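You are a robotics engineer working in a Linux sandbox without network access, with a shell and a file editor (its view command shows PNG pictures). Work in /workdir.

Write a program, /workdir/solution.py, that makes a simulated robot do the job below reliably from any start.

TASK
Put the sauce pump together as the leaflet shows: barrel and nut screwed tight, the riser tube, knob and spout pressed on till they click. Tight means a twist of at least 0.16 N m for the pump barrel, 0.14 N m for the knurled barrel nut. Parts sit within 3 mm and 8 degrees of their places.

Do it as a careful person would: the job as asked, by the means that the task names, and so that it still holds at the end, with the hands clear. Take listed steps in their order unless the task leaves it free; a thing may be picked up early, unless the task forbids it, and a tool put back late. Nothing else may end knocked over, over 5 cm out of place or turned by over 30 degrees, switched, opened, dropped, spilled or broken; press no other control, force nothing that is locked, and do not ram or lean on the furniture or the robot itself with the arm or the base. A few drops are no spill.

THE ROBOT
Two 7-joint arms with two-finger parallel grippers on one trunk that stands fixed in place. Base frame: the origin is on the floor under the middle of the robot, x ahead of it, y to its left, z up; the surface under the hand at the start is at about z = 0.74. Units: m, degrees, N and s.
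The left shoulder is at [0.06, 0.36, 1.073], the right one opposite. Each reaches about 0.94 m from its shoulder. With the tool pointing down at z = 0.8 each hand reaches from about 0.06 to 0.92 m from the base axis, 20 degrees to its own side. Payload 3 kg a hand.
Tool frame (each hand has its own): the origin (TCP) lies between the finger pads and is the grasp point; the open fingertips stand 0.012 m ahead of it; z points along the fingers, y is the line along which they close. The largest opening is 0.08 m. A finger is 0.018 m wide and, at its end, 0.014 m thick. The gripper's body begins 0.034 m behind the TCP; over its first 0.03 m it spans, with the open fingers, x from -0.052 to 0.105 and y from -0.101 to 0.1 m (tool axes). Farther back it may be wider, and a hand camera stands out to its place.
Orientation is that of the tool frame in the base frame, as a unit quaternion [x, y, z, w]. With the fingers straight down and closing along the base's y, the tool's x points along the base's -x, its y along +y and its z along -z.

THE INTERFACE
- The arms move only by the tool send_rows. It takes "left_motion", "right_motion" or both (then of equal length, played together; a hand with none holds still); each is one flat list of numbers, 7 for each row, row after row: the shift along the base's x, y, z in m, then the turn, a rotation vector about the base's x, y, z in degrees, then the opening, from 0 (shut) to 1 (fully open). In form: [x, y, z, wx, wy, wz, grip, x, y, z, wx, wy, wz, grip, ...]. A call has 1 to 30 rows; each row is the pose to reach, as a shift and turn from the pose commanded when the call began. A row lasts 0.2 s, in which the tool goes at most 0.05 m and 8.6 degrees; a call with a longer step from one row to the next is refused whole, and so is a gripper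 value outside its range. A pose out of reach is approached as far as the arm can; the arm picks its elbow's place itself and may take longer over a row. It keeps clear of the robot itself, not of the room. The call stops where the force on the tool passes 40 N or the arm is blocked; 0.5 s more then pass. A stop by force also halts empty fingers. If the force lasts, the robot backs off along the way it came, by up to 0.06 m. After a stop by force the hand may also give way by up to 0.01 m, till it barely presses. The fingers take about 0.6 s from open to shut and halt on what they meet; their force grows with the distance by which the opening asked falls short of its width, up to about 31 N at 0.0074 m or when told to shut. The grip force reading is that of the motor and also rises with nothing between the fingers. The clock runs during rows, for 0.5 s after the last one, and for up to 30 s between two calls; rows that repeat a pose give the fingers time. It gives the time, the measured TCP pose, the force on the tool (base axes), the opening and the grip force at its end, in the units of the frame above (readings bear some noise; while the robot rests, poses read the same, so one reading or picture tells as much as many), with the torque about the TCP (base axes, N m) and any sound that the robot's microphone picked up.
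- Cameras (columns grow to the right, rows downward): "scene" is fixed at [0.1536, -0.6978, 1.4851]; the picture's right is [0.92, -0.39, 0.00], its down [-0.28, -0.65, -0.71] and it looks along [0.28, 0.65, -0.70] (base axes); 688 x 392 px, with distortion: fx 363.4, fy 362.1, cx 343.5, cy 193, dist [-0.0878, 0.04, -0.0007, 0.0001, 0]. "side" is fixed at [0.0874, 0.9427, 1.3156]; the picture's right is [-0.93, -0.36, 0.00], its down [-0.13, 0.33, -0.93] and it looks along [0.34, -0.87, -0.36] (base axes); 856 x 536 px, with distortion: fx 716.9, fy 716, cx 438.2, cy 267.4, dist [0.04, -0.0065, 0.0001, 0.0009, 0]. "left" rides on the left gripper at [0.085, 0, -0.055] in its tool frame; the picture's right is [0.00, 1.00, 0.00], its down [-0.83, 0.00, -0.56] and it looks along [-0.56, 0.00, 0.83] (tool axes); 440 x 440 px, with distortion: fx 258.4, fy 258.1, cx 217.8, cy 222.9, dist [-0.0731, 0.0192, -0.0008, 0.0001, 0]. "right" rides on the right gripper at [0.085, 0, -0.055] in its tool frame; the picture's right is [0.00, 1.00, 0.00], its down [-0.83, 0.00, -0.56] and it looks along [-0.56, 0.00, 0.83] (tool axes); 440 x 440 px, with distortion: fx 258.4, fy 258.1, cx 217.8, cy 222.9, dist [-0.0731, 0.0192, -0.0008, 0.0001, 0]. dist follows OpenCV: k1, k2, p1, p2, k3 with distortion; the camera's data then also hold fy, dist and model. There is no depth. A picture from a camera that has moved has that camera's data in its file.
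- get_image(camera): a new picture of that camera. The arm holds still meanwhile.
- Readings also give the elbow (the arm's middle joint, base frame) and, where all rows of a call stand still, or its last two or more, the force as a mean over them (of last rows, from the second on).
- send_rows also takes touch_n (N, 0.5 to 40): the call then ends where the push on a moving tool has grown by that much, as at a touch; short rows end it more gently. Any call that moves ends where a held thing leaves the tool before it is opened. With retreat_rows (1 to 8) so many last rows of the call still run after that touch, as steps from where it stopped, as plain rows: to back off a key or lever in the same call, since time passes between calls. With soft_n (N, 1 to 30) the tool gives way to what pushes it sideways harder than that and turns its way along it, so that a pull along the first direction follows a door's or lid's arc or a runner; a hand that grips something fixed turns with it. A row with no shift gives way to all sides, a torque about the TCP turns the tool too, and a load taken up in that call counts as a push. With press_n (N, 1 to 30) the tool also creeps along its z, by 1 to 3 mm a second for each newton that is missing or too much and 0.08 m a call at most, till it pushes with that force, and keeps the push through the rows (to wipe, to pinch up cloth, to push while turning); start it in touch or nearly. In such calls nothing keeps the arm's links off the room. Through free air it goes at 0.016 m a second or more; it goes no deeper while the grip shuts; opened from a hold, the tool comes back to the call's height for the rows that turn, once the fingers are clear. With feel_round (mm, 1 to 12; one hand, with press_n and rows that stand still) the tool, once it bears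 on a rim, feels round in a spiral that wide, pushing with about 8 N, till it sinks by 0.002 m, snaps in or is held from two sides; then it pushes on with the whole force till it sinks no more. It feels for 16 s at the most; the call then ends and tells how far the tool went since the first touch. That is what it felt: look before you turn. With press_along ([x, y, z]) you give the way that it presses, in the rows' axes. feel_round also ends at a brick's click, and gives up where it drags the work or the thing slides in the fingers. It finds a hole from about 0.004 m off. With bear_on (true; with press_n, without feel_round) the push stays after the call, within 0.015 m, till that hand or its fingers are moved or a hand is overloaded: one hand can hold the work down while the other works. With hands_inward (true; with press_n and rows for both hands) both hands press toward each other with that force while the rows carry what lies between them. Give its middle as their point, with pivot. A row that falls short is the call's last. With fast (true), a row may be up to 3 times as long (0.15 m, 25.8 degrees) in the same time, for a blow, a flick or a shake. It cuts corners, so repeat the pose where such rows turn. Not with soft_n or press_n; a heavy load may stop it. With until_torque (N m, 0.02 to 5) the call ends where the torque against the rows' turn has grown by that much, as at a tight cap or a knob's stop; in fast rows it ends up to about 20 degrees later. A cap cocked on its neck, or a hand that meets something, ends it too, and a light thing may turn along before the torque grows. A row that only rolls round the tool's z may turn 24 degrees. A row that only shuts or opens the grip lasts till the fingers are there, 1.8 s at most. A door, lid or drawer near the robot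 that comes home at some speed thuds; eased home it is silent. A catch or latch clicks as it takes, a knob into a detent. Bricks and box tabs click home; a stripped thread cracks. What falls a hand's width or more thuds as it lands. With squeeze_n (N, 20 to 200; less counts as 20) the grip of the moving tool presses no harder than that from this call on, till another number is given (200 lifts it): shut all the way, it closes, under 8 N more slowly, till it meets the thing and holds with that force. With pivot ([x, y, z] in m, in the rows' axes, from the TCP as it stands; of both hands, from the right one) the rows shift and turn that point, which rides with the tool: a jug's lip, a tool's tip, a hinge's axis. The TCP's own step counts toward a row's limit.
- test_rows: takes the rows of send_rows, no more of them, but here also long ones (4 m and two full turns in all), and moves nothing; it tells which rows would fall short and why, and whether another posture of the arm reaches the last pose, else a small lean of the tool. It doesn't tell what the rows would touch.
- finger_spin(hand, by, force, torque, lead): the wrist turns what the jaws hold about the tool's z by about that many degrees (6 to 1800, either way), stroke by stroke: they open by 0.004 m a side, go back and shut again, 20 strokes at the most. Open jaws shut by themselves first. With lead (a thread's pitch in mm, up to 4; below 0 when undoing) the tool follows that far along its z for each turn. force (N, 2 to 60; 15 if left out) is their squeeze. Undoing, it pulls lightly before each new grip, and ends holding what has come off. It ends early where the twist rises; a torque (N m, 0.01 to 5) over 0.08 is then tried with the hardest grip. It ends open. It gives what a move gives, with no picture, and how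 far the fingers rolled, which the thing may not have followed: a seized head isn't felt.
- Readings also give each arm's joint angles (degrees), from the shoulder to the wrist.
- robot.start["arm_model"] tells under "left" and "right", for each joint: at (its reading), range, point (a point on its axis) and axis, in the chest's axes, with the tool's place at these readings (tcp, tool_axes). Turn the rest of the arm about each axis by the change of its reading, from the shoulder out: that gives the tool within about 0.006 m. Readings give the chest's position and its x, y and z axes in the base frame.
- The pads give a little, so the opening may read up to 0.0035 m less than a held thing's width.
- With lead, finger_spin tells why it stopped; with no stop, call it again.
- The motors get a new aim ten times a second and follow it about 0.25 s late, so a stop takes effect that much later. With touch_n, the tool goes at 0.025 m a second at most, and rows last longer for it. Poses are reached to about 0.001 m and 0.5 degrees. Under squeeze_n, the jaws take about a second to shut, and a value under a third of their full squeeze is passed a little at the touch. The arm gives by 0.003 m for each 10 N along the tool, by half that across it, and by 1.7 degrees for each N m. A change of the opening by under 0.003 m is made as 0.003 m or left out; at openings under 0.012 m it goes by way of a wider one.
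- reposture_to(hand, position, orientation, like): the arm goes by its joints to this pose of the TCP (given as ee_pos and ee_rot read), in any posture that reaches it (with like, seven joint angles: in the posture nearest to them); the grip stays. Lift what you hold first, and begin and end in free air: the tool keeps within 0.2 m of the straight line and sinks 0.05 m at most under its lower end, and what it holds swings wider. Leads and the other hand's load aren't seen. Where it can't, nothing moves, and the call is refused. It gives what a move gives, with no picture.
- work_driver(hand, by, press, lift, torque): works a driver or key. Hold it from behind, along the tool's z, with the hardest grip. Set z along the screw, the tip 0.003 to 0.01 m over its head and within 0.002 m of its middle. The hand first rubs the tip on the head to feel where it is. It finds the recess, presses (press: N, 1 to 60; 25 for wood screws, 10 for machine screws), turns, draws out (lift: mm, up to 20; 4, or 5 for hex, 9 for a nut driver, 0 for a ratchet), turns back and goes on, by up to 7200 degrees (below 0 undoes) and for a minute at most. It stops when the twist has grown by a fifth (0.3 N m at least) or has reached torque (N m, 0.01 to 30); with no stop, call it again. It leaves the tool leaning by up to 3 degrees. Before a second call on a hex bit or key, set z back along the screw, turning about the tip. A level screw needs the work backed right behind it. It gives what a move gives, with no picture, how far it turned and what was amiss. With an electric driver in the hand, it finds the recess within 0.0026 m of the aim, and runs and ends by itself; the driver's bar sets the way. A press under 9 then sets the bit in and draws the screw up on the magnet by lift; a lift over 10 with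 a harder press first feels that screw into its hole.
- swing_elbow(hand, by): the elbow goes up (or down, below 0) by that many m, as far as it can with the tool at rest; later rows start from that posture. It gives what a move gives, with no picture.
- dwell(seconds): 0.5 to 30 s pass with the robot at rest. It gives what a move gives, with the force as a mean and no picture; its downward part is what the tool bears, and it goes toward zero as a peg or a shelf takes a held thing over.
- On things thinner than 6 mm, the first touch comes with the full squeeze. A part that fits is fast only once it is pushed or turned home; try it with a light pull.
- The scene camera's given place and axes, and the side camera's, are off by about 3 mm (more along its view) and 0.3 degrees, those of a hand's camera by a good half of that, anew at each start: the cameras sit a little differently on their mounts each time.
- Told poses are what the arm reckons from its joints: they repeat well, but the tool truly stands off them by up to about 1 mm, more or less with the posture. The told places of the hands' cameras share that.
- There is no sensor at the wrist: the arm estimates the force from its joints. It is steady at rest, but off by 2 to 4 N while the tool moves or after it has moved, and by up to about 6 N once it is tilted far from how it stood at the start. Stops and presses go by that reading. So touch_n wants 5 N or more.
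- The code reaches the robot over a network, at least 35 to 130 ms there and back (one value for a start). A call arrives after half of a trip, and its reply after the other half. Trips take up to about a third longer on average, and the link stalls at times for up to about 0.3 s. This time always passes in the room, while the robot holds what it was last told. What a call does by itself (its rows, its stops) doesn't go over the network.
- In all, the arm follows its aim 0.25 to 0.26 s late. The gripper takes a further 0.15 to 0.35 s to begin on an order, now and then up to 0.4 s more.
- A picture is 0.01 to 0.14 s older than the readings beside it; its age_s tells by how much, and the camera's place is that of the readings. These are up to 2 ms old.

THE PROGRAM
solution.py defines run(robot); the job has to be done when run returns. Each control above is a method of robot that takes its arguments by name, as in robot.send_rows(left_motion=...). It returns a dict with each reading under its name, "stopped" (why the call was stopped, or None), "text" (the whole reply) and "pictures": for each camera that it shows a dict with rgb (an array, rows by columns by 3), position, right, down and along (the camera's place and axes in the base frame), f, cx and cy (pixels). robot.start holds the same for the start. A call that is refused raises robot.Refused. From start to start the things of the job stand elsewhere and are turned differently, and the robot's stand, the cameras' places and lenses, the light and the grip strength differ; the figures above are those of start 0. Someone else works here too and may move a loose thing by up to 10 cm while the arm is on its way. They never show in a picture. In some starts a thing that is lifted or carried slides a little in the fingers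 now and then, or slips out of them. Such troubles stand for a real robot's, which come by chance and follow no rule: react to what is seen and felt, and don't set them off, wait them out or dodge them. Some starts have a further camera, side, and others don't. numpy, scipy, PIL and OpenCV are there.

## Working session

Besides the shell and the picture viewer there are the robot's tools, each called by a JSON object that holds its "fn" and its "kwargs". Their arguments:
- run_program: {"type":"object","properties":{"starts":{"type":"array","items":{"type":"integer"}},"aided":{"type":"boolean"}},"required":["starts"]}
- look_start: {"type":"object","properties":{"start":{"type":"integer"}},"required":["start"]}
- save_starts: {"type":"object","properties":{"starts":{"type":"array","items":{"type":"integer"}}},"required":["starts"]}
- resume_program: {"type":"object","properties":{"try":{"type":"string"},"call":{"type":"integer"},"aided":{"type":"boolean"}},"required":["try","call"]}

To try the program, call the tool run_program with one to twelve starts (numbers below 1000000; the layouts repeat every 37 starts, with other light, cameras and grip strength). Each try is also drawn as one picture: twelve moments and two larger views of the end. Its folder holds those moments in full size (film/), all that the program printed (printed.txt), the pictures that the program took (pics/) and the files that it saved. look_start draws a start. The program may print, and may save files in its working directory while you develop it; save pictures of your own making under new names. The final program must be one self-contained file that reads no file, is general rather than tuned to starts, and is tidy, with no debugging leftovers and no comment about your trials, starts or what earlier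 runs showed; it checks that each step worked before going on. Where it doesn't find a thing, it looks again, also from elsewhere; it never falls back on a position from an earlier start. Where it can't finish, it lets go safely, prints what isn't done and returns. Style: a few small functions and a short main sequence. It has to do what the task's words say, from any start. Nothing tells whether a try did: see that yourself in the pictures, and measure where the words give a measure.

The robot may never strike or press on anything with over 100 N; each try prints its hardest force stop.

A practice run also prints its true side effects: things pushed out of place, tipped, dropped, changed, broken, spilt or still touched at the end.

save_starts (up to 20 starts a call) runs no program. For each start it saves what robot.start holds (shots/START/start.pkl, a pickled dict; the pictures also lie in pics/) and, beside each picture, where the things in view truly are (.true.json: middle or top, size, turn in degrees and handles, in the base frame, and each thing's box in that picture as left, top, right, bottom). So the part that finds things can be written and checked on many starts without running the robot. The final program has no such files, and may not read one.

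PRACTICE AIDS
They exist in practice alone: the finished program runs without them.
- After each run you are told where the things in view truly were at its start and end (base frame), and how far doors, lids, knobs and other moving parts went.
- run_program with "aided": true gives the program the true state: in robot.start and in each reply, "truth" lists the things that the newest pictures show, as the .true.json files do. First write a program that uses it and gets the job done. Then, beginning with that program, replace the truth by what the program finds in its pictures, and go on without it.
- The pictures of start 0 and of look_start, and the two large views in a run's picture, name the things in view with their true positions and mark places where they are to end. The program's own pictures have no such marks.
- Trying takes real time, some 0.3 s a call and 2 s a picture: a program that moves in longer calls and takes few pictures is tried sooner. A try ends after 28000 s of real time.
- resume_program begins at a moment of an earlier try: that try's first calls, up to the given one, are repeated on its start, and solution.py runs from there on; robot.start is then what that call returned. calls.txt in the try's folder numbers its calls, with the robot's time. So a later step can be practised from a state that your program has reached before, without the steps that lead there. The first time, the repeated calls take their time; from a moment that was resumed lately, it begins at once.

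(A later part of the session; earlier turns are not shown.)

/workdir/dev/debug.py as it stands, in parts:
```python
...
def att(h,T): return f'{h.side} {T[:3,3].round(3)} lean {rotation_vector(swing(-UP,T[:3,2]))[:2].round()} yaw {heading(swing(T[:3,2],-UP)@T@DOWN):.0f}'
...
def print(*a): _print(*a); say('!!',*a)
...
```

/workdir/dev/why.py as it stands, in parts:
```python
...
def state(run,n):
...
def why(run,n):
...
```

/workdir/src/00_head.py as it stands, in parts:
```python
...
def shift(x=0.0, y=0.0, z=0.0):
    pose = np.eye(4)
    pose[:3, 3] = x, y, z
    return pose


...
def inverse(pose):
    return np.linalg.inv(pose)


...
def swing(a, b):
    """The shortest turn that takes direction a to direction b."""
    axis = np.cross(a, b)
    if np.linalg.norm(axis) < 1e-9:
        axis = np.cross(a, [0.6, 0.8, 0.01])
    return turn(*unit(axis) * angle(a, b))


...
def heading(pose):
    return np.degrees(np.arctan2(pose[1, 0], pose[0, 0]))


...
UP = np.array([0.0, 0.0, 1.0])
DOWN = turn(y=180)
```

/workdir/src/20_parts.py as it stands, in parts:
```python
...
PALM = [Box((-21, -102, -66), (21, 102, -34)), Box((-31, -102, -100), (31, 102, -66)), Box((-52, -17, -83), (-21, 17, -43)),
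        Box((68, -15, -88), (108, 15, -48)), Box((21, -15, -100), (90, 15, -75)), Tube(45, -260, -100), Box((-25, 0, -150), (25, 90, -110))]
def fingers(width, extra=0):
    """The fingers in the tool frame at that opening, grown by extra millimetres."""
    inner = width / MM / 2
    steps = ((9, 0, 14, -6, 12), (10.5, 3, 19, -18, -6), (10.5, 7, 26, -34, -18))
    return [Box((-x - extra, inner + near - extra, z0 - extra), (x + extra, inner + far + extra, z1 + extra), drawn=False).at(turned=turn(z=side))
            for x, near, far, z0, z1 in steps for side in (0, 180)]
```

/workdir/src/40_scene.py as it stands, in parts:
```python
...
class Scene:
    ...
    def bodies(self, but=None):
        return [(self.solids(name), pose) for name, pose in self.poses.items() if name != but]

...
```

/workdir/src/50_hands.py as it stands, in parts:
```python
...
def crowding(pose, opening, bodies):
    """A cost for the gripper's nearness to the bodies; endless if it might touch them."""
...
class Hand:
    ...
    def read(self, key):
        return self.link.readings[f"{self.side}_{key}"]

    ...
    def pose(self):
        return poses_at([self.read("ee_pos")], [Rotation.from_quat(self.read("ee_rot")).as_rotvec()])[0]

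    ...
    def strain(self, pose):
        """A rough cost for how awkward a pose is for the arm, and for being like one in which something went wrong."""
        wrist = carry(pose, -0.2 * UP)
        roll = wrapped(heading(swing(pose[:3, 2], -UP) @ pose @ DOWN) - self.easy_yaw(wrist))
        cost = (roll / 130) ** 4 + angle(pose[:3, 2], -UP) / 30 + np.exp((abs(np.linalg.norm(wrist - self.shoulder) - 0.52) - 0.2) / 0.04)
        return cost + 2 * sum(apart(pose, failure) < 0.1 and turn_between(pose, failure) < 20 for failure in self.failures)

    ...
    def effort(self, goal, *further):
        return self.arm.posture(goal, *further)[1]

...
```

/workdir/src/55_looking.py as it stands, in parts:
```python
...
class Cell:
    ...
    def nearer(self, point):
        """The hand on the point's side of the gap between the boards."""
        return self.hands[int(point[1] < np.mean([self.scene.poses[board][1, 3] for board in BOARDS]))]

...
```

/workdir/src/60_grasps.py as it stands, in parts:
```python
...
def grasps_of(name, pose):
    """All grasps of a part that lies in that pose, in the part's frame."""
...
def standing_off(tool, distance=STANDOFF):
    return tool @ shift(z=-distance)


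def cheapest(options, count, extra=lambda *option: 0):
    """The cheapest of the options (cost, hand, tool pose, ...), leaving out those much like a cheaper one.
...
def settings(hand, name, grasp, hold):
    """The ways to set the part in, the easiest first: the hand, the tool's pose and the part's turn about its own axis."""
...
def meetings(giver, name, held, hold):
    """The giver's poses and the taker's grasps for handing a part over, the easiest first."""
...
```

```bash
cd /workdir && cat > /tmp/a.py <<'E'
exec(open('dev/why.py').read().split("if __name__")[0])
c=state('025_start1','spout'); s=c.scene; n='spout'; P=s.poses[n]; bodies=s.bodies(n)
print({k:v[:3,3].round(3) for k,v in s.poses.items()})
opts=[]
for g in grasps_of(n,P):
    T=P@g.pose
    if T[2,2]<-0.64: opts+=[(g.cost+h.strain(T)+4*(h is not c.nearer(T[:3,3])),h,T,g) for h in c.hands]
for h,T,g in cheapest(opts,150,lambda _,T,g:crowding(T,g.ready,bodies)):
    hold=inverse(g.pose); giving=[(PALM + fingers(g.ready), np.eye(4))]
    ok=[k for k in grasps_of(n,hold) if k.cost<1.6 and crowding(hold@k.pose,k.ready,giving)<np.inf]
    ok2=[k for k in ok if any(settings(h.other,n,k,inverse(k.pose)))]
    print(att(h,T),round(heading(swing(T[:3,2],-UP)@T@DOWN)),round(g.cost,1),g.pose[:3,3].round(3),'eff',round(h.effort(standing_off(T), T, shift(z=0.1) @ T),1),len(ok),len(ok2),any(meetings(h,n,g,hold)) if ok2 else '')
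E
python3 /tmp/a.py | head -60
```

```text
{'table': array([ 0.556, -0.375,  0.739]), 'barrel board': array([0.555, 0.065, 0.739]), 'lid board': array([ 0.556, -0.375,  0.739]), 'leaflet': array([ 0.747, -0.166,  0.74 ]), 'block': array([ 0.542, -0.123,  0.739]), 'spout': array([ 0.503, -0.516,  0.753]), 'wall': array([ 0.556, -0.375,  0.739])}
r [ 0.5  -0.46  0.77] lean [4. 2.] 113 9.1 [-0.051 -0.009  0.025] eff 0.5 2 0 
r [ 0.5  -0.46  0.77] lean [4. 2.] -67 9.1 [-0.051 -0.009  0.025] eff 0.5 2 0 
r [ 0.5  -0.47  0.77] lean [4. 2.] 113 9.5 [-0.041 -0.009  0.024] eff 0.5 2 0 
r [ 0.5  -0.47  0.77] lean [4. 2.] -67 9.5 [-0.041 -0.009  0.024] eff 0.5 2 0 
l [ 0.5  -0.46  0.77] lean [4. 2.] -67 9.1 [-0.051 -0.009  0.025] eff inf 2 0 
l [ 0.5  -0.46  0.77] lean [4. 2.] 113 9.1 [-0.051 -0.009  0.025] eff inf 2 0 
l [ 0.5  -0.47  0.77] lean [4. 2.] -67 9.5 [-0.041 -0.009  0.024] eff inf 2 0 
l [ 0.5  -0.47  0.77] lean [4. 2.] 113 9.5 [-0.041 -0.009  0.024] eff inf 2 0 
```

{"fn": "run_program", "kwargs": {"starts": [1,7,10,11,12,13,14,15,16,18,19,20], "aided": true}}

```text
start 1: the program ran to its end; ended at 1015 s after 464 calls; force stops 0; side effects: none; picture: runs/035_start1/film.png
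truly, at the start (base frame, m): valve block middle [0.54, -0.146, 0.764], turned -95.0 degrees; large valve ball middle [0.44, 0.065, 0.771], turned -90.0 degrees; small valve ball middle [0.44, -0.005, 0.767], turned -90.0 degrees; barrel seal middle [0.445, 0.133, 0.764], turned -90.0 degrees; pump lid middle [0.655, -0.375, 0.772], turned -90.0 degrees; return spring middle [0.359, 0.147, 0.756], turned 87.0 degrees; plunger middle [0.445, 0.197, 0.794], turned 171.0 degrees; portion collar middle [0.385, -0.383, 0.755], turned 88.0 degrees; portion collar middle [0.528, -0.383, 0.759], turned -111.0 degrees; pump barrel middle [0.655, 0.125, 0.798], turned -90.0 degrees; riser tube middle [0.655, 0.015, 0.821], turned -90.0 degrees; knurled barrel nut middle [0.545, -0.31, 0.762], turned -90.0 degrees; plunger knob middle [0.431, -0.31, 0.765], turned 119.0 degrees; sauce spout middle [0.497, -0.472, 0.759], turned -137.0 degrees; barrel board middle [0.555, 0.065, 0.757], turned -90.0 degrees; lid board middle [0.555, -0.375, 0.752], turned -90.0 degrees
truly, at the end (base frame, m): valve block middle [0.54, -0.145, 0.764], turned -97.0 degrees; large valve ball middle [0.543, -0.121, 0.757], turned -129.0 degrees; small valve ball middle [0.536, -0.187, 0.76], turned -64.0 degrees; barrel seal middle [0.542, -0.121, 0.773], turned -109.0 degrees; pump lid middle [0.539, -0.149, 0.857], turned -97.0 degrees; return spring middle [0.542, -0.121, 0.797], turned 75.0 degrees; plunger middle [0.542, -0.122, 0.879], turned 137.0 degrees; portion collar middle [0.542, -0.121, 0.878], turned -145.0 degrees; portion collar middle [0.542, -0.121, 0.89], turned -85.0 degrees; pump barrel middle [0.542, -0.121, 0.821], turned -87.0 degrees; riser tube middle [0.535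, -0.187, 0.839], turned -163.0 degrees; knurled barrel nut middle [0.542, -0.121, 0.863], turned -108.0 degrees; plunger knob middle [0.542, -0.122, 0.935], turned 100.0 degrees; sauce spout middle [0.495, -0.182, 0.914], turned -97.0 degrees; lid board middle [0.555, -0.375, 0.752], turned -90.0 degrees
The pump is assembled.

start 7: the program ran to its end; ended at 1264 s after 577 calls; force stops 0; side effects: none; picture: runs/035_start7/film.png
truly, at the start (base frame, m): valve block middle [0.51, -0.114, 0.764], turned -88.0 degrees; large valve ball middle [0.44, 0.115, 0.771], turned -90.0 degrees; small valve ball middle [0.44, 0.045, 0.767], turned -90.0 degrees; barrel seal middle [0.445, 0.183, 0.764], turned -90.0 degrees; pump lid middle [0.655, -0.325, 0.772], turned -90.0 degrees; return spring middle [0.514, 0.105, 0.78], turned -89.0 degrees; plunger middle [0.388, 0.253, 0.794], turned 53.0 degrees; portion collar middle [0.52, -0.335, 0.759], turned -90.0 degrees; portion collar middle [0.371, -0.38, 0.746], turned 160.0 degrees; pump barrel middle [0.655, 0.175, 0.798], turned -90.0 degrees; riser tube middle [0.693, 0.065, 0.768], turned 121.0 degrees; knurled barrel nut middle [0.545, -0.26, 0.762], turned -90.0 degrees; plunger knob middle [0.476, -0.264, 0.765], turned -139.0 degrees; sauce spout middle [0.433, -0.416, 0.761], turned -77.0 degrees; barrel board middle [0.555, 0.115, 0.757], turned -90.0 degrees; lid board middle [0.555, -0.325, 0.752], turned -90.0 degrees
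truly, at the end (base frame, m): valve block middle [0.51, -0.114, 0.764], turned -88.0 degrees; large valve ball middle [0.509, -0.09, 0.757], turned -145.0 degrees; small valve ball middle [0.511, -0.156, 0.76], turned -88.0 degrees; barrel seal middle [0.509, -0.09, 0.773], turned -93.0 degrees; pump lid middle [0.511, -0.118, 0.857], turned -88.0 degrees; return spring middle [0.509, -0.09, 0.797], turned -34.0 degrees; plunger middle [0.509, -0.09, 0.879], turned 20.0 degrees; portion collar middle [0.51, -0.09, 0.878], turned -93.0 degrees; portion collar middle [0.509, -0.09, 0.89], turned -173.0 degrees; pump barrel middle [0.509, -0.09, 0.821], turned -97.0 degrees; riser tube middle [0.511, -0.155, 0.839], turned 131.0 degrees; knurled barrel nut middle [0.509, -0.09, 0.863], turned -157.0 degrees; plunger knob middle [0.509, -0.09, 0.935], turned -159.0 degrees; sauce spout middle [0.471, -0.157, 0.914], turned -88.0 degrees; lid board middle [0.555, -0.325, 0.752], turned -90.0 degrees
Trying again: the riser left the left hand.
Trying again: the left hand did not get through: stopped in row 6 (left hand): the held thing left the tool; the commanded pose is now the measured one.
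Trying again: the spring left the left hand.
Trying again: the spout can't be set in as it is held.
Trying again: the spout left the left hand.
The pump is assembled.

start 10: the program ran to its end; ended at 1065 s after 502 calls; force stops 0; side effects: none; picture: runs/035_start10/film.png
truly, at the start (base frame, m): valve block middle [0.554, -0.05, 0.764], turned -83.0 degrees; large valve ball middle [0.49, 0.165, 0.771], turned -90.0 degrees; small valve ball middle [0.49, 0.095, 0.767], turned -90.0 degrees; barrel seal middle [0.495, 0.233, 0.764], turned -90.0 degrees; pump lid middle [0.694, -0.276, 0.772], turned -90.0 degrees; return spring middle [0.413, 0.136, 0.756], turned -84.0 degrees; plunger middle [0.597, 0.139, 0.807], turned 139.0 degrees; portion collar middle [0.592, -0.3, 0.759], turned 47.0 degrees; portion collar middle [0.442, -0.292, 0.759], turned -16.0 degrees; pump barrel middle [0.705, 0.225, 0.798], turned -90.0 degrees; riser tube middle [0.755, 0.124, 0.767], turned 43.0 degrees; knurled barrel nut middle [0.55, -0.22, 0.762], turned 12.0 degrees; plunger knob middle [0.489, -0.212, 0.765], turned -90.0 degrees; sauce spout middle [0.542, -0.427, 0.749], turned 164.0 degrees; lid board middle [0.594, -0.276, 0.752], turned -90.0 degrees; barrel board middle [0.605, 0.165, 0.757], turned -90.0 degrees
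truly, at the end (base frame, m): valve block middle [0.554, -0.05, 0.764], turned -85.0 degrees; large valve ball middle [0.552, -0.026, 0.757], turned -133.0 degrees; small valve ball middle [0.559, -0.092, 0.76], turned -81.0 degrees; barrel seal middle [0.552, -0.026, 0.773], turned -127.0 degrees; pump lid middle [0.555, -0.054, 0.857], turned -85.0 degrees; return spring middle [0.552, -0.027, 0.797], turned 34.0 degrees; plunger middle [0.552, -0.026, 0.879], turned 110.0 degrees; portion collar middle [0.552, -0.026, 0.878], turned 59.0 degrees; portion collar middle [0.552, -0.026, 0.89], turned -31.0 degrees; pump barrel middle [0.552, -0.026, 0.821], turned -97.0 degrees; riser tube middle [0.558, -0.092, 0.839], turned 19.0 degrees; knurled barrel nut middle [0.552, -0.026, 0.863], turned -41.0 degrees; plunger knob middle [0.552, -0.026, 0.935], turned -87.0 degrees; sauce spout middle [0.518, -0.095, 0.914], turned -85.0 degrees; lid board middle [0.594, -0.276, 0.752], turned -90.0 degrees
The pump is assembled.

start 11: the program ran to its end; ended at 1090 s after 498 calls; force stops 0; side effects: none; picture: runs/035_start11/film.png
truly, at the start (base frame, m): valve block middle [0.582, -0.158, 0.764], turned -100.0 degrees; large valve ball middle [0.54, 0.065, 0.771], turned -90.0 degrees; small valve ball middle [0.54, -0.005, 0.767], turned -90.0 degrees; barrel seal middle [0.545, 0.133, 0.764], turned -90.0 degrees; pump lid middle [0.759, -0.38, 0.772], turned -91.0 degrees; return spring middle [0.475, 0.019, 0.767], turned -176.0 degrees; plunger middle [0.474, 0.132, 0.794], turned 67.0 degrees; portion collar middle [0.535, -0.385, 0.759], turned -144.0 degrees; portion collar middle [0.473, -0.329, 0.746], turned -24.0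 degrees; pump barrel middle [0.755, 0.125, 0.798], turned -90.0 degrees; riser tube middle [0.845, 0.03, 0.755], turned 5.0 degrees; knurled barrel nut middle [0.65, -0.312, 0.762], turned -91.0 degrees; plunger knob middle [0.555, -0.31, 0.765], turned -91.0 degrees; sauce spout middle [0.635, -0.521, 0.759], turned -33.0 degrees; lid board middle [0.659, -0.378, 0.752], turned -91.0 degrees; barrel board middle [0.655, 0.065, 0.757], turned -90.0 degrees
truly, at the end (base frame, m): valve block middle [0.583, -0.158, 0.764], turned -101.0 degrees; large valve ball middle [0.588, -0.135, 0.757], turned -86.0 degrees; small valve ball middle [0.575, -0.2, 0.76], turned -162.0 degrees; barrel seal middle [0.588, -0.135, 0.773], turned -161.0 degrees; pump lid middle [0.583, -0.162, 0.857], turned -101.0 degrees; return spring middle [0.588, -0.135, 0.797], turned 168.0 degrees; plunger middle [0.588, -0.135, 0.879], turned 34.0 degrees; portion collar middle [0.588, -0.135, 0.878], turned 164.0 degrees; portion collar middle [0.588, -0.135, 0.89], turned 19.0 degrees; pump barrel middle [0.588, -0.135, 0.821], turned -101.0 degrees; riser tube middle [0.575, -0.199, 0.839], turned -85.0 degrees; knurled barrel nut middle [0.588, -0.135, 0.863], turned -128.0 degrees; plunger knob middle [0.588, -0.135, 0.935], turned -87.0 degrees; sauce spout middle [0.535, -0.192, 0.914], turned -101.0 degrees
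Trying again: the left hand missed the riser: 1 mm short, 0 mm open.
Trying again: the yellow collar is not where it was.
The pump is assembled.

start 12: the program ran to its end; ended at 1058 s after 472 calls; force stops 0; side effects: none; picture: runs/035_start12/film.png
truly, at the start (base frame, m): valve block middle [0.586, -0.044, 0.764], turned -83.0 degrees; large valve ball middle [0.49, 0.165, 0.771], turned -90.0 degrees; small valve ball middle [0.49, 0.095, 0.767], turned -90.0 degrees; barrel seal middle [0.495, 0.233, 0.764], turned -90.0 degrees; pump lid middle [0.705, -0.275, 0.772], turned -90.0 degrees; return spring middle [0.508, 0.292, 0.767], turned -81.0 degrees; plunger middle [0.421, 0.208, 0.794], turned 22.0 degrees; portion collar middle [0.603, -0.301, 0.759], turned 99.0 degrees; portion collar middle [0.469, -0.27, 0.759], turned -173.0 degrees; pump barrel middle [0.705, 0.225, 0.798], turned -90.0 degrees; riser tube middle [0.788, 0.097, 0.757], turned 160.0 degrees; knurled barrel nut middle [0.583, -0.222, 0.762], turned 5.0 degrees; plunger knob middle [0.5, -0.21, 0.765], turned -90.0 degrees; sauce spout middle [0.564, -0.446, 0.749], turned 53.0 degrees; barrel board middle [0.605, 0.165, 0.757], turned -90.0 degrees; lid board middle [0.605, -0.275, 0.752], turned -90.0 degrees
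truly, at the end (base frame, m): valve block middle [0.586, -0.044, 0.764], turned -83.0 degrees; large valve ball middle [0.584, -0.021, 0.757], turned -120.0 degrees; small valve ball middle [0.591, -0.087, 0.76], turned -108.0 degrees; barrel seal middle [0.583, -0.02, 0.773], turned -54.0 degrees; pump lid middle [0.587, -0.048, 0.857], turned -84.0 degrees; return spring middle [0.584, -0.02, 0.797], turned -38.0 degrees; plunger middle [0.583, -0.021, 0.879], turned 1.0 degrees; portion collar middle [0.583, -0.02, 0.878], turned 104.0 degrees; portion collar middle [0.584, -0.02, 0.89], turned 157.0 degrees; pump barrel middle [0.583, -0.02, 0.821], turned -112.0 degrees; riser tube middle [0.591, -0.086, 0.839], turned -62.0 degrees; knurled barrel nut middle [0.583, -0.02, 0.863], turned -48.0 degrees; plunger knob middle [0.583, -0.021, 0.935], turned -82.0 degrees; sauce spout middle [0.551, -0.09, 0.914], turned -84.0 degrees; lid board middle [0.605, -0.275, 0.752], turned -90.0 degrees
The pump is assembled.

start 13: the program ran to its end; ended at 1032 s after 473 calls; force stops 0; side effects: none; picture: runs/035_start13/film.png
truly, at the start (base frame, m): valve block middle [0.614, -0.113, 0.764], turned -78.0 degrees; large valve ball middle [0.54, 0.115, 0.771], turned -90.0 degrees; small valve ball middle [0.54, 0.045, 0.767], turned -90.0 degrees; barrel seal middle [0.545, 0.183, 0.764], turned -90.0 degrees; pump lid middle [0.755, -0.325, 0.772], turned -90.0 degrees; return spring middle [0.674, 0.069, 0.78], turned 98.0 degrees; plunger middle [0.473, 0.244, 0.794], turned 117.0 degrees; portion collar middle [0.584, -0.334, 0.759], turned 69.0 degrees; portion collar middle [0.493, -0.303, 0.754], turned -12.0 degrees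; pump barrel middle [0.755, 0.175, 0.798], turned -90.0 degrees; riser tube middle [0.835, 0.094, 0.757], turned -166.0 degrees; knurled barrel nut middle [0.645, -0.26, 0.762], turned -90.0 degrees; plunger knob middle [0.55, -0.26, 0.765], turned -90.0 degrees; sauce spout middle [0.562, -0.44, 0.758], turned -120.0 degrees; lid board middle [0.655, -0.325, 0.752], turned -90.0 degrees; barrel board middle [0.655, 0.115, 0.757], turned -90.0 degrees
truly, at the end (base frame, m): valve block middle [0.614, -0.113, 0.764], turned -79.0 degrees; large valve ball middle [0.61, -0.089, 0.757], turned -118.0 degrees; small valve ball middle [0.623, -0.154, 0.76], turned -45.0 degrees; barrel seal middle [0.609, -0.089, 0.773], turned -120.0 degrees; pump lid middle [0.616, -0.117, 0.857], turned -78.0 degrees; return spring middle [0.61, -0.089, 0.797], turned 40.0 degrees; plunger middle [0.609, -0.089, 0.879], turned 73.0 degrees; portion collar middle [0.61, -0.089, 0.878], turned 74.0 degrees; portion collar middle [0.61, -0.089, 0.89], turned 132.0 degrees; pump barrel middle [0.61, -0.089, 0.821], turned -97.0 degrees; riser tube middle [0.623, -0.154, 0.839], turned -179.0 degrees; knurled barrel nut middle [0.61, -0.089, 0.863], turned -130.0 degrees; plunger knob middle [0.609, -0.089, 0.935], turned -52.0 degrees; sauce spout middle [0.584, -0.163, 0.914], turned -76.0 degrees
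Trying again: the spout can't be handed over as it is held.
The pump is assembled.

start 14: the program ran to its end; ended at 984 s after 455 calls; force stops 0; side effects: none; picture: runs/035_start14/film.png
truly, at the start (base frame, m): valve block middle [0.53, 0.05, 0.764], turned -95.0 degrees; large valve ball middle [0.44, 0.265, 0.771], turned -90.0 degrees; small valve ball middle [0.44, 0.195, 0.767], turned -90.0 degrees; barrel seal middle [0.445, 0.333, 0.764], turned -90.0 degrees; pump lid middle [0.655, -0.175, 0.772], turned -90.0 degrees; return spring middle [0.599, 0.221, 0.78], turned 99.0 degrees; plunger middle [0.402, 0.398, 0.794], turned 25.0 degrees; portion collar middle [0.534, -0.202, 0.759], turned 116.0 degrees; portion collar middle [0.45, -0.185, 0.759], turned -90.0 degrees; pump barrel middle [0.655, 0.325, 0.798], turned -90.0 degrees; riser tube middle [0.655, 0.215, 0.821], turned -90.0 degrees; knurled barrel nut middle [0.545, -0.11, 0.762], turned -90.0 degrees; plunger knob middle [0.421, -0.12, 0.765], turned 48.0 degrees; sauce spout middle [0.434, -0.266, 0.761], turned -46.0 degrees; lid board middle [0.555, -0.175, 0.752], turned -90.0 degrees; barrel board middle [0.555, 0.265, 0.757], turned -90.0 degrees
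truly, at the end (base frame, m): valve block middle [0.53, 0.049, 0.764], turned -95.0 degrees; large valve ball middle [0.533, 0.073, 0.757], turned -107.0 degrees; small valve ball middle [0.526, 0.008, 0.76], turned -86.0 degrees; barrel seal middle [0.532, 0.073, 0.773], turned -158.0 degrees; pump lid middle [0.53, 0.045, 0.857], turned -95.0 degrees; return spring middle [0.532, 0.073, 0.797], turned 102.0 degrees; plunger middle [0.532, 0.073, 0.879], turned -9.0 degrees; portion collar middle [0.532, 0.073, 0.878], turned 120.0 degrees; portion collar middle [0.532, 0.073, 0.89], turned -90.0 degrees; pump barrel middle [0.532, 0.073, 0.821], turned -127.0 degrees; riser tube middle [0.526, 0.007, 0.839], turned -107.0 degrees; knurled barrel nut middle [0.532, 0.073, 0.863], turned -69.0 degrees; plunger knob middle [0.532, 0.073, 0.935], turned 31.0 degrees; sauce spout middle [0.486, 0.011, 0.914], turned -94.0 degrees; barrel board middle [0.555, 0.265, 0.757], turned -90.0 degrees
The pump is assembled.

start 15: the program ran to its end; ended at 1020 s after 466 calls; force stops 0; side effects: none; picture: runs/035_start15/film.png
truly, at the start (base frame, m): valve block middle [0.657, -0.115, 0.764], turned -95.0 degrees; large valve ball middle [0.59, 0.115, 0.771], turned -90.0 degrees; small valve ball middle [0.59, 0.045, 0.767], turned -90.0 degrees; barrel seal middle [0.595, 0.183, 0.764], turned -90.0 degrees; pump lid middle [0.805, -0.325, 0.772], turned -90.0 degrees; return spring middle [0.708, 0.096, 0.78], turned 54.0 degrees; plunger middle [0.521, 0.203, 0.794], turned 80.0 degrees; portion collar middle [0.528, -0.319, 0.746], turned -156.0 degrees; portion collar middle [0.682, -0.338, 0.759], turned -115.0 degrees;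 pump barrel middle [0.805, 0.175, 0.798], turned -90.0 degrees; riser tube middle [0.862, 0.079, 0.767], turned 62.0 degrees; knurled barrel nut middle [0.695, -0.26, 0.762], turned -90.0 degrees; plunger knob middle [0.581, -0.245, 0.765], turned 5.0 degrees; sauce spout middle [0.66, -0.473, 0.749], turned 159.0 degrees; lid board middle [0.705, -0.325, 0.752], turned -90.0 degrees; barrel board middle [0.705, 0.115, 0.757], turned -90.0 degrees
truly, at the end (base frame, m): valve block middle [0.656, -0.115, 0.764], turned -94.0 degrees; large valve ball middle [0.657, -0.092, 0.757], turned -122.0 degrees; small valve ball middle [0.653, -0.156, 0.76], turned -49.0 degrees; barrel seal middle [0.658, -0.091, 0.773], turned -152.0 degrees; pump lid middle [0.656, -0.12, 0.857], turned -94.0 degrees; return spring middle [0.658, -0.091, 0.797], turned 18.0 degrees; plunger middle [0.657, -0.092, 0.879], turned 86.0 degrees; portion collar middle [0.658, -0.091, 0.878], turned -58.0 degrees; portion collar middle [0.658, -0.091, 0.89], turned -104.0 degrees; pump barrel middle [0.658, -0.091, 0.821], turned -108.0 degrees; riser tube middle [0.653, -0.157, 0.839], turned 3.0 degrees; knurled barrel nut middle [0.658, -0.091, 0.863], turned -168.0 degrees; plunger knob middle [0.657, -0.092, 0.935], turned 73.0 degrees; sauce spout middle [0.613, -0.154, 0.914], turned -95.0 degrees
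The pump is assembled.

start 16: the program ran to its end; ended at 1085 s after 512 calls; force stops 0; side effects: none; picture: runs/035_start16/film.png
truly, at the start (base frame, m): valve block middle [0.652, -0.063, 0.764], turned -102.0 degrees; large valve ball middle [0.54, 0.165, 0.771], turned -90.0 degrees; small valve ball middle [0.54, 0.095, 0.767], turned -90.0 degrees; barrel seal middle [0.545, 0.233, 0.764], turned -90.0 degrees; pump lid middle [0.755, -0.275, 0.772], turned -90.0 degrees; return spring middle [0.527, 0.308, 0.767], turned -104.0 degrees; plunger middle [0.598, 0.134, 0.807], turned 84.0 degrees; portion collar middle [0.668, -0.3, 0.759], turned -163.0 degrees; portion collar middle [0.578, -0.295, 0.759], turned -85.0 degrees; pump barrel middle [0.755, 0.225, 0.798], turned -90.0 degrees; riser tube middle [0.755, 0.115, 0.821], turned -90.0 degrees; knurled barrel nut middle [0.645, -0.21, 0.762], turned -90.0 degrees; plunger knob middle [0.531, -0.212, 0.765], turned -123.0 degrees; sauce spout middle [0.606, -0.399, 0.756], turned -73.0 degrees; lid board middle [0.655, -0.275, 0.752], turned -90.0 degrees; barrel board middle [0.655, 0.165, 0.757], turned -90.0 degrees
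truly, at the end (base frame, m): valve block middle [0.65, -0.067, 0.764], turned -110.0 degrees; large valve ball middle [0.658, -0.045, 0.757], turned -90.0 degrees; small valve ball middle [0.637, -0.107, 0.76], turned -58.0 degrees; barrel seal middle [0.658, -0.045, 0.773], turned -127.0 degrees; pump lid middle [0.649, -0.071, 0.857], turned -110.0 degrees; return spring middle [0.658, -0.045, 0.797], turned 174.0 degrees; plunger middle [0.658, -0.045, 0.879], turned 82.0 degrees; portion collar middle [0.658, -0.045, 0.878], turned -135.0 degrees; portion collar middle [0.659, -0.045, 0.89], turned -108.0 degrees; pump barrel middle [0.658, -0.045, 0.821], turned -84.0 degrees; riser tube middle [0.636, -0.107, 0.839], turned -155.0 degrees; knurled barrel nut middle [0.658, -0.045, 0.863], turned -118.0 degrees; plunger knob middle [0.658, -0.045, 0.935], turned -125.0 degrees; sauce spout middle [0.599, -0.093, 0.914], turned -110.0 degrees; lid board middle [0.655, -0.275, 0.752], turned -90.0 degrees; sauce pump leaflet middle [0.947, -0.066, 0.873], turned -84.0 degrees
Trying again: the block is not where it was.
Trying again: the riser did not go home; it stayed 14 mm above its place.
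Trying again: the spout is not seen in its place.
Trying again: the left hand has no way to [0.36 0.4  1.1 ].
Trying again: the left hand has no way to [0.36 0.4  1.1 ].
Trying again: the left hand has no way to [0.36 0.4  1.1 ].
Trying again: the left hand has no way to [0.36 0.4  1.1 ].
Trying again: the left hand has no way to [0.36 0.4  1.1 ].
Stopped: the spout is not in its place after 6 tries. Not done: spout
While clearing away: the left hand has no way to [0.36 0.4  1.1 ].

start 18: the program ran to its end; ended at 1032 s after 474 calls; force stops 0; side effects: none; picture: runs/035_start18/film.png
truly, at the start (base frame, m): valve block middle [0.517, -0.051, 0.764], turned -98.0 degrees; large valve ball middle [0.44, 0.165, 0.771], turned -90.0 degrees; small valve ball middle [0.44, 0.095, 0.767], turned -90.0 degrees; barrel seal middle [0.445, 0.233, 0.764], turned -90.0 degrees; pump lid middle [0.67, -0.282, 0.772], turned -92.0 degrees; return spring middle [0.535, 0.115, 0.78], turned -90.0 degrees; plunger middle [0.376, 0.168, 0.794], turned 66.0 degrees; portion collar middle [0.567, -0.272, 0.759], turned 78.0 degrees; portion collar middle [0.409, -0.285, 0.755], turned 19.0 degrees; pump barrel middle [0.655, 0.225, 0.798], turned -90.0 degrees; riser tube middle [0.655, 0.115, 0.821], turned -90.0 degrees; knurled barrel nut middle [0.563, -0.214, 0.762], turned -92.0 degrees; plunger knob middle [0.487, -0.213, 0.765], turned -175.0 degrees; sauce spout middle [0.443, -0.409, 0.756], turned -34.0 degrees; barrel board middle [0.555, 0.165, 0.757], turned -90.0 degrees; lid board middle [0.571, -0.279, 0.752], turned -92.0 degrees
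truly, at the end (base frame, m): valve block middle [0.518, -0.051, 0.764], turned -99.0 degrees; large valve ball middle [0.522, -0.027, 0.757], turned -140.0 degrees; small valve ball middle [0.511, -0.093, 0.76], turned 172.0 degrees; barrel seal middle [0.521, -0.027, 0.773], turned -86.0 degrees; pump lid middle [0.518, -0.055, 0.857], turned -99.0 degrees; return spring middle [0.521, -0.027, 0.797], turned -68.0 degrees; plunger middle [0.522, -0.027, 0.879], turned 51.0 degrees; portion collar middle [0.522, -0.027, 0.878], turned 131.0 degrees; portion collar middle [0.522, -0.027, 0.89], turned 2.0 degrees; pump barrel middle [0.522, -0.027, 0.821], turned -101.0 degrees; riser tube middle [0.512, -0.092, 0.839], turned -131.0 degrees; knurled barrel nut middle [0.522, -0.027, 0.863], turned -168.0 degrees; plunger knob middle [0.522, -0.027, 0.935], turned -173.0 degrees; sauce spout middle [0.472, -0.087, 0.914], turned -99.0 degrees; lid board middle [0.571, -0.279, 0.752], turned -92.0 degrees
Trying again: the green collar can't be set in as it is held.
The pump is assembled.

start 19: the program ran to its end; ended at 1182 s after 534 calls; force stops 0; side effects: none; picture: runs/035_start19/film.png
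truly, at the start (base frame, m): valve block middle [0.696, -0.107, 0.764], turned -105.0 degrees; large valve ball middle [0.59, 0.115, 0.771], turned -90.0 degrees; small valve ball middle [0.59, 0.045, 0.767], turned -90.0 degrees; barrel seal middle [0.595, 0.183, 0.764], turned -90.0 degrees; pump lid middle [0.805, -0.325, 0.772], turned -90.0 degrees; return spring middle [0.53, 0.177, 0.767], turned -61.0 degrees; plunger middle [0.544, 0.248, 0.794], turned -98.0 degrees; portion collar middle [0.67, -0.335, 0.759], turned -90.0 degrees; portion collar middle [0.558, -0.341, 0.759], turned 87.0 degrees; pump barrel middle [0.805, 0.175, 0.798], turned -90.0 degrees; riser tube middle [0.805, 0.065, 0.821], turned -90.0 degrees; knurled barrel nut middle [0.695, -0.26, 0.762], turned -90.0 degrees; plunger knob middle [0.628, -0.252, 0.765], turned 60.0 degrees; sauce spout middle [0.679, -0.423, 0.76], turned -55.0 degrees; lid board middle [0.705, -0.325, 0.752], turned -90.0 degrees; barrel board middle [0.705, 0.115, 0.757], turned -90.0 degrees
truly, at the end (base frame, m): valve block middle [0.694, -0.107, 0.764], turned -104.0 degrees; large valve ball middle [0.7, -0.084, 0.757], turned -73.0 degrees; small valve ball middle [0.684, -0.148, 0.76], turned -131.0 degrees; barrel seal middle [0.7, -0.084, 0.773], turned -165.0 degrees; pump lid middle [0.694, -0.111, 0.857], turned -104.0 degrees; return spring middle [0.7, -0.084, 0.797], turned -147.0 degrees; plunger middle [0.7, -0.084, 0.879], turned 173.0 degrees; portion collar middle [0.7, -0.084, 0.878], turned -84.0 degrees; portion collar middle [0.701, -0.084, 0.89], turned 57.0 degrees; pump barrel middle [0.7, -0.084, 0.821], turned -88.0 degrees; riser tube middle [0.684, -0.148, 0.839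], turned -108.0 degrees; knurled barrel nut middle [0.7, -0.084, 0.863], turned -164.0 degrees; plunger knob middle [0.7, -0.084, 0.935], turned 78.0 degrees; sauce spout middle [0.645, -0.138, 0.914], turned -103.0 degrees
Trying again: the yellow collar is not where it was.
Trying again: the spout can't be set in as it is held.
The pump is assembled.

start 20: the program ran to its end; ended at 1041 s after 477 calls; force stops 0; side effects: none; picture: runs/035_start20/film.png
truly, at the start (base frame, m): valve block middle [0.644, -0.002, 0.764], turned -81.0 degrees; large valve ball middle [0.534, 0.215, 0.771], turned -90.0 degrees; small valve ball middle [0.534, 0.145, 0.767], turned -90.0 degrees; barrel seal middle [0.539, 0.283, 0.764], turned -90.0 degrees; pump lid middle [0.755, -0.225, 0.772], turned -90.0 degrees; return spring middle [0.527, 0.374, 0.756], turned 178.0 degrees; plunger middle [0.639, 0.198, 0.807], turned -85.0 degrees; portion collar middle [0.66, -0.207, 0.759], turned -104.0 degrees; portion collar middle [0.601, -0.239, 0.759], turned 97.0 degrees; pump barrel middle [0.749, 0.274, 0.798], turned -90.0 degrees; riser tube middle [0.848, 0.149, 0.755], turned 179.0 degrees; knurled barrel nut middle [0.605, -0.148, 0.762], turned 85.0 degrees; plunger knob middle [0.509, -0.169, 0.765], turned -149.0 degrees; sauce spout middle [0.612, -0.395, 0.749], turned 117.0 degrees; barrel board middle [0.649, 0.215, 0.757], turned -90.0 degrees; lid board middle [0.655, -0.225, 0.752], turned -90.0 degrees
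truly, at the end (base frame, m): valve block middle [0.645, -0.003, 0.764], turned -81.0 degrees; large valve ball middle [0.641, 0.02, 0.757], turned -117.0 degrees; small valve ball middle [0.652, -0.045, 0.76], turned -47.0 degrees; barrel seal middle [0.641, 0.021, 0.773], turned -111.0 degrees; pump lid middle [0.646, -0.008, 0.857], turned -81.0 degrees; return spring middle [0.642, 0.02, 0.797], turned 168.0 degrees; plunger middle [0.642, 0.02, 0.879], turned -118.0 degrees; portion collar middle [0.641, 0.021, 0.878], turned -103.0 degrees; portion collar middle [0.641, 0.021, 0.89], turned 150.0 degrees; pump barrel middle [0.641, 0.021, 0.821], turned -89.0 degrees; riser tube middle [0.651, -0.045, 0.839], turned 156.0 degrees; knurled barrel nut middle [0.641, 0.021, 0.863], turned 133.0 degrees; plunger knob middle [0.642, 0.02, 0.935], turned -174.0 degrees; sauce spout middle [0.612, -0.053, 0.914], turned -78.0 degrees
The pump is assembled.
```

```bash
cd /workdir; ls; wc -l src/*; cat dev/mk.sh; ls runs | tail -30
```

```text
dev
old
pics
runs
shots
solution.py
src
src_bak1
src_bak2
start0
v.png
  114 src/00_head.py
  219 src/10_solids.py
   88 src/20_parts.py
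  151 src/30_vision.py
  147 src/35_search.py
   96 src/40_scene.py
   70 src/45_arms.py
  235 src/50_hands.py
  151 src/55_looking.py
  161 src/60_grasps.py
  200 src/70_steps.py
   65 src/90_main.py
 1697 total
#!/bin/bash
# mk.sh final | mk.sh [python lines appended after the debug layer]
cd /workdir
if [ "$1" = final ]; then cat src/*.py > solution.py; else (cat src/*.py dev/debug.py; for l in "$@"; do echo "$l"; done) > solution.py; fi
python3 -c "exec(compile(open('solution.py').read(),'s','exec'))" && wc -l solution.py
027_start28
027_start3
027_start4
027_start5
027_start6
027_start7
027_start8
027_start9
028_start0
029_start9
030_start17
030_start28
030_start4
030_start8
031_start4
032_start4
033_start4
034_start4
035_start1
035_start10
035_start11
035_start12
035_start13
035_start14
035_start15
035_start16
035_start18
035_start19
035_start20
035_start7
```

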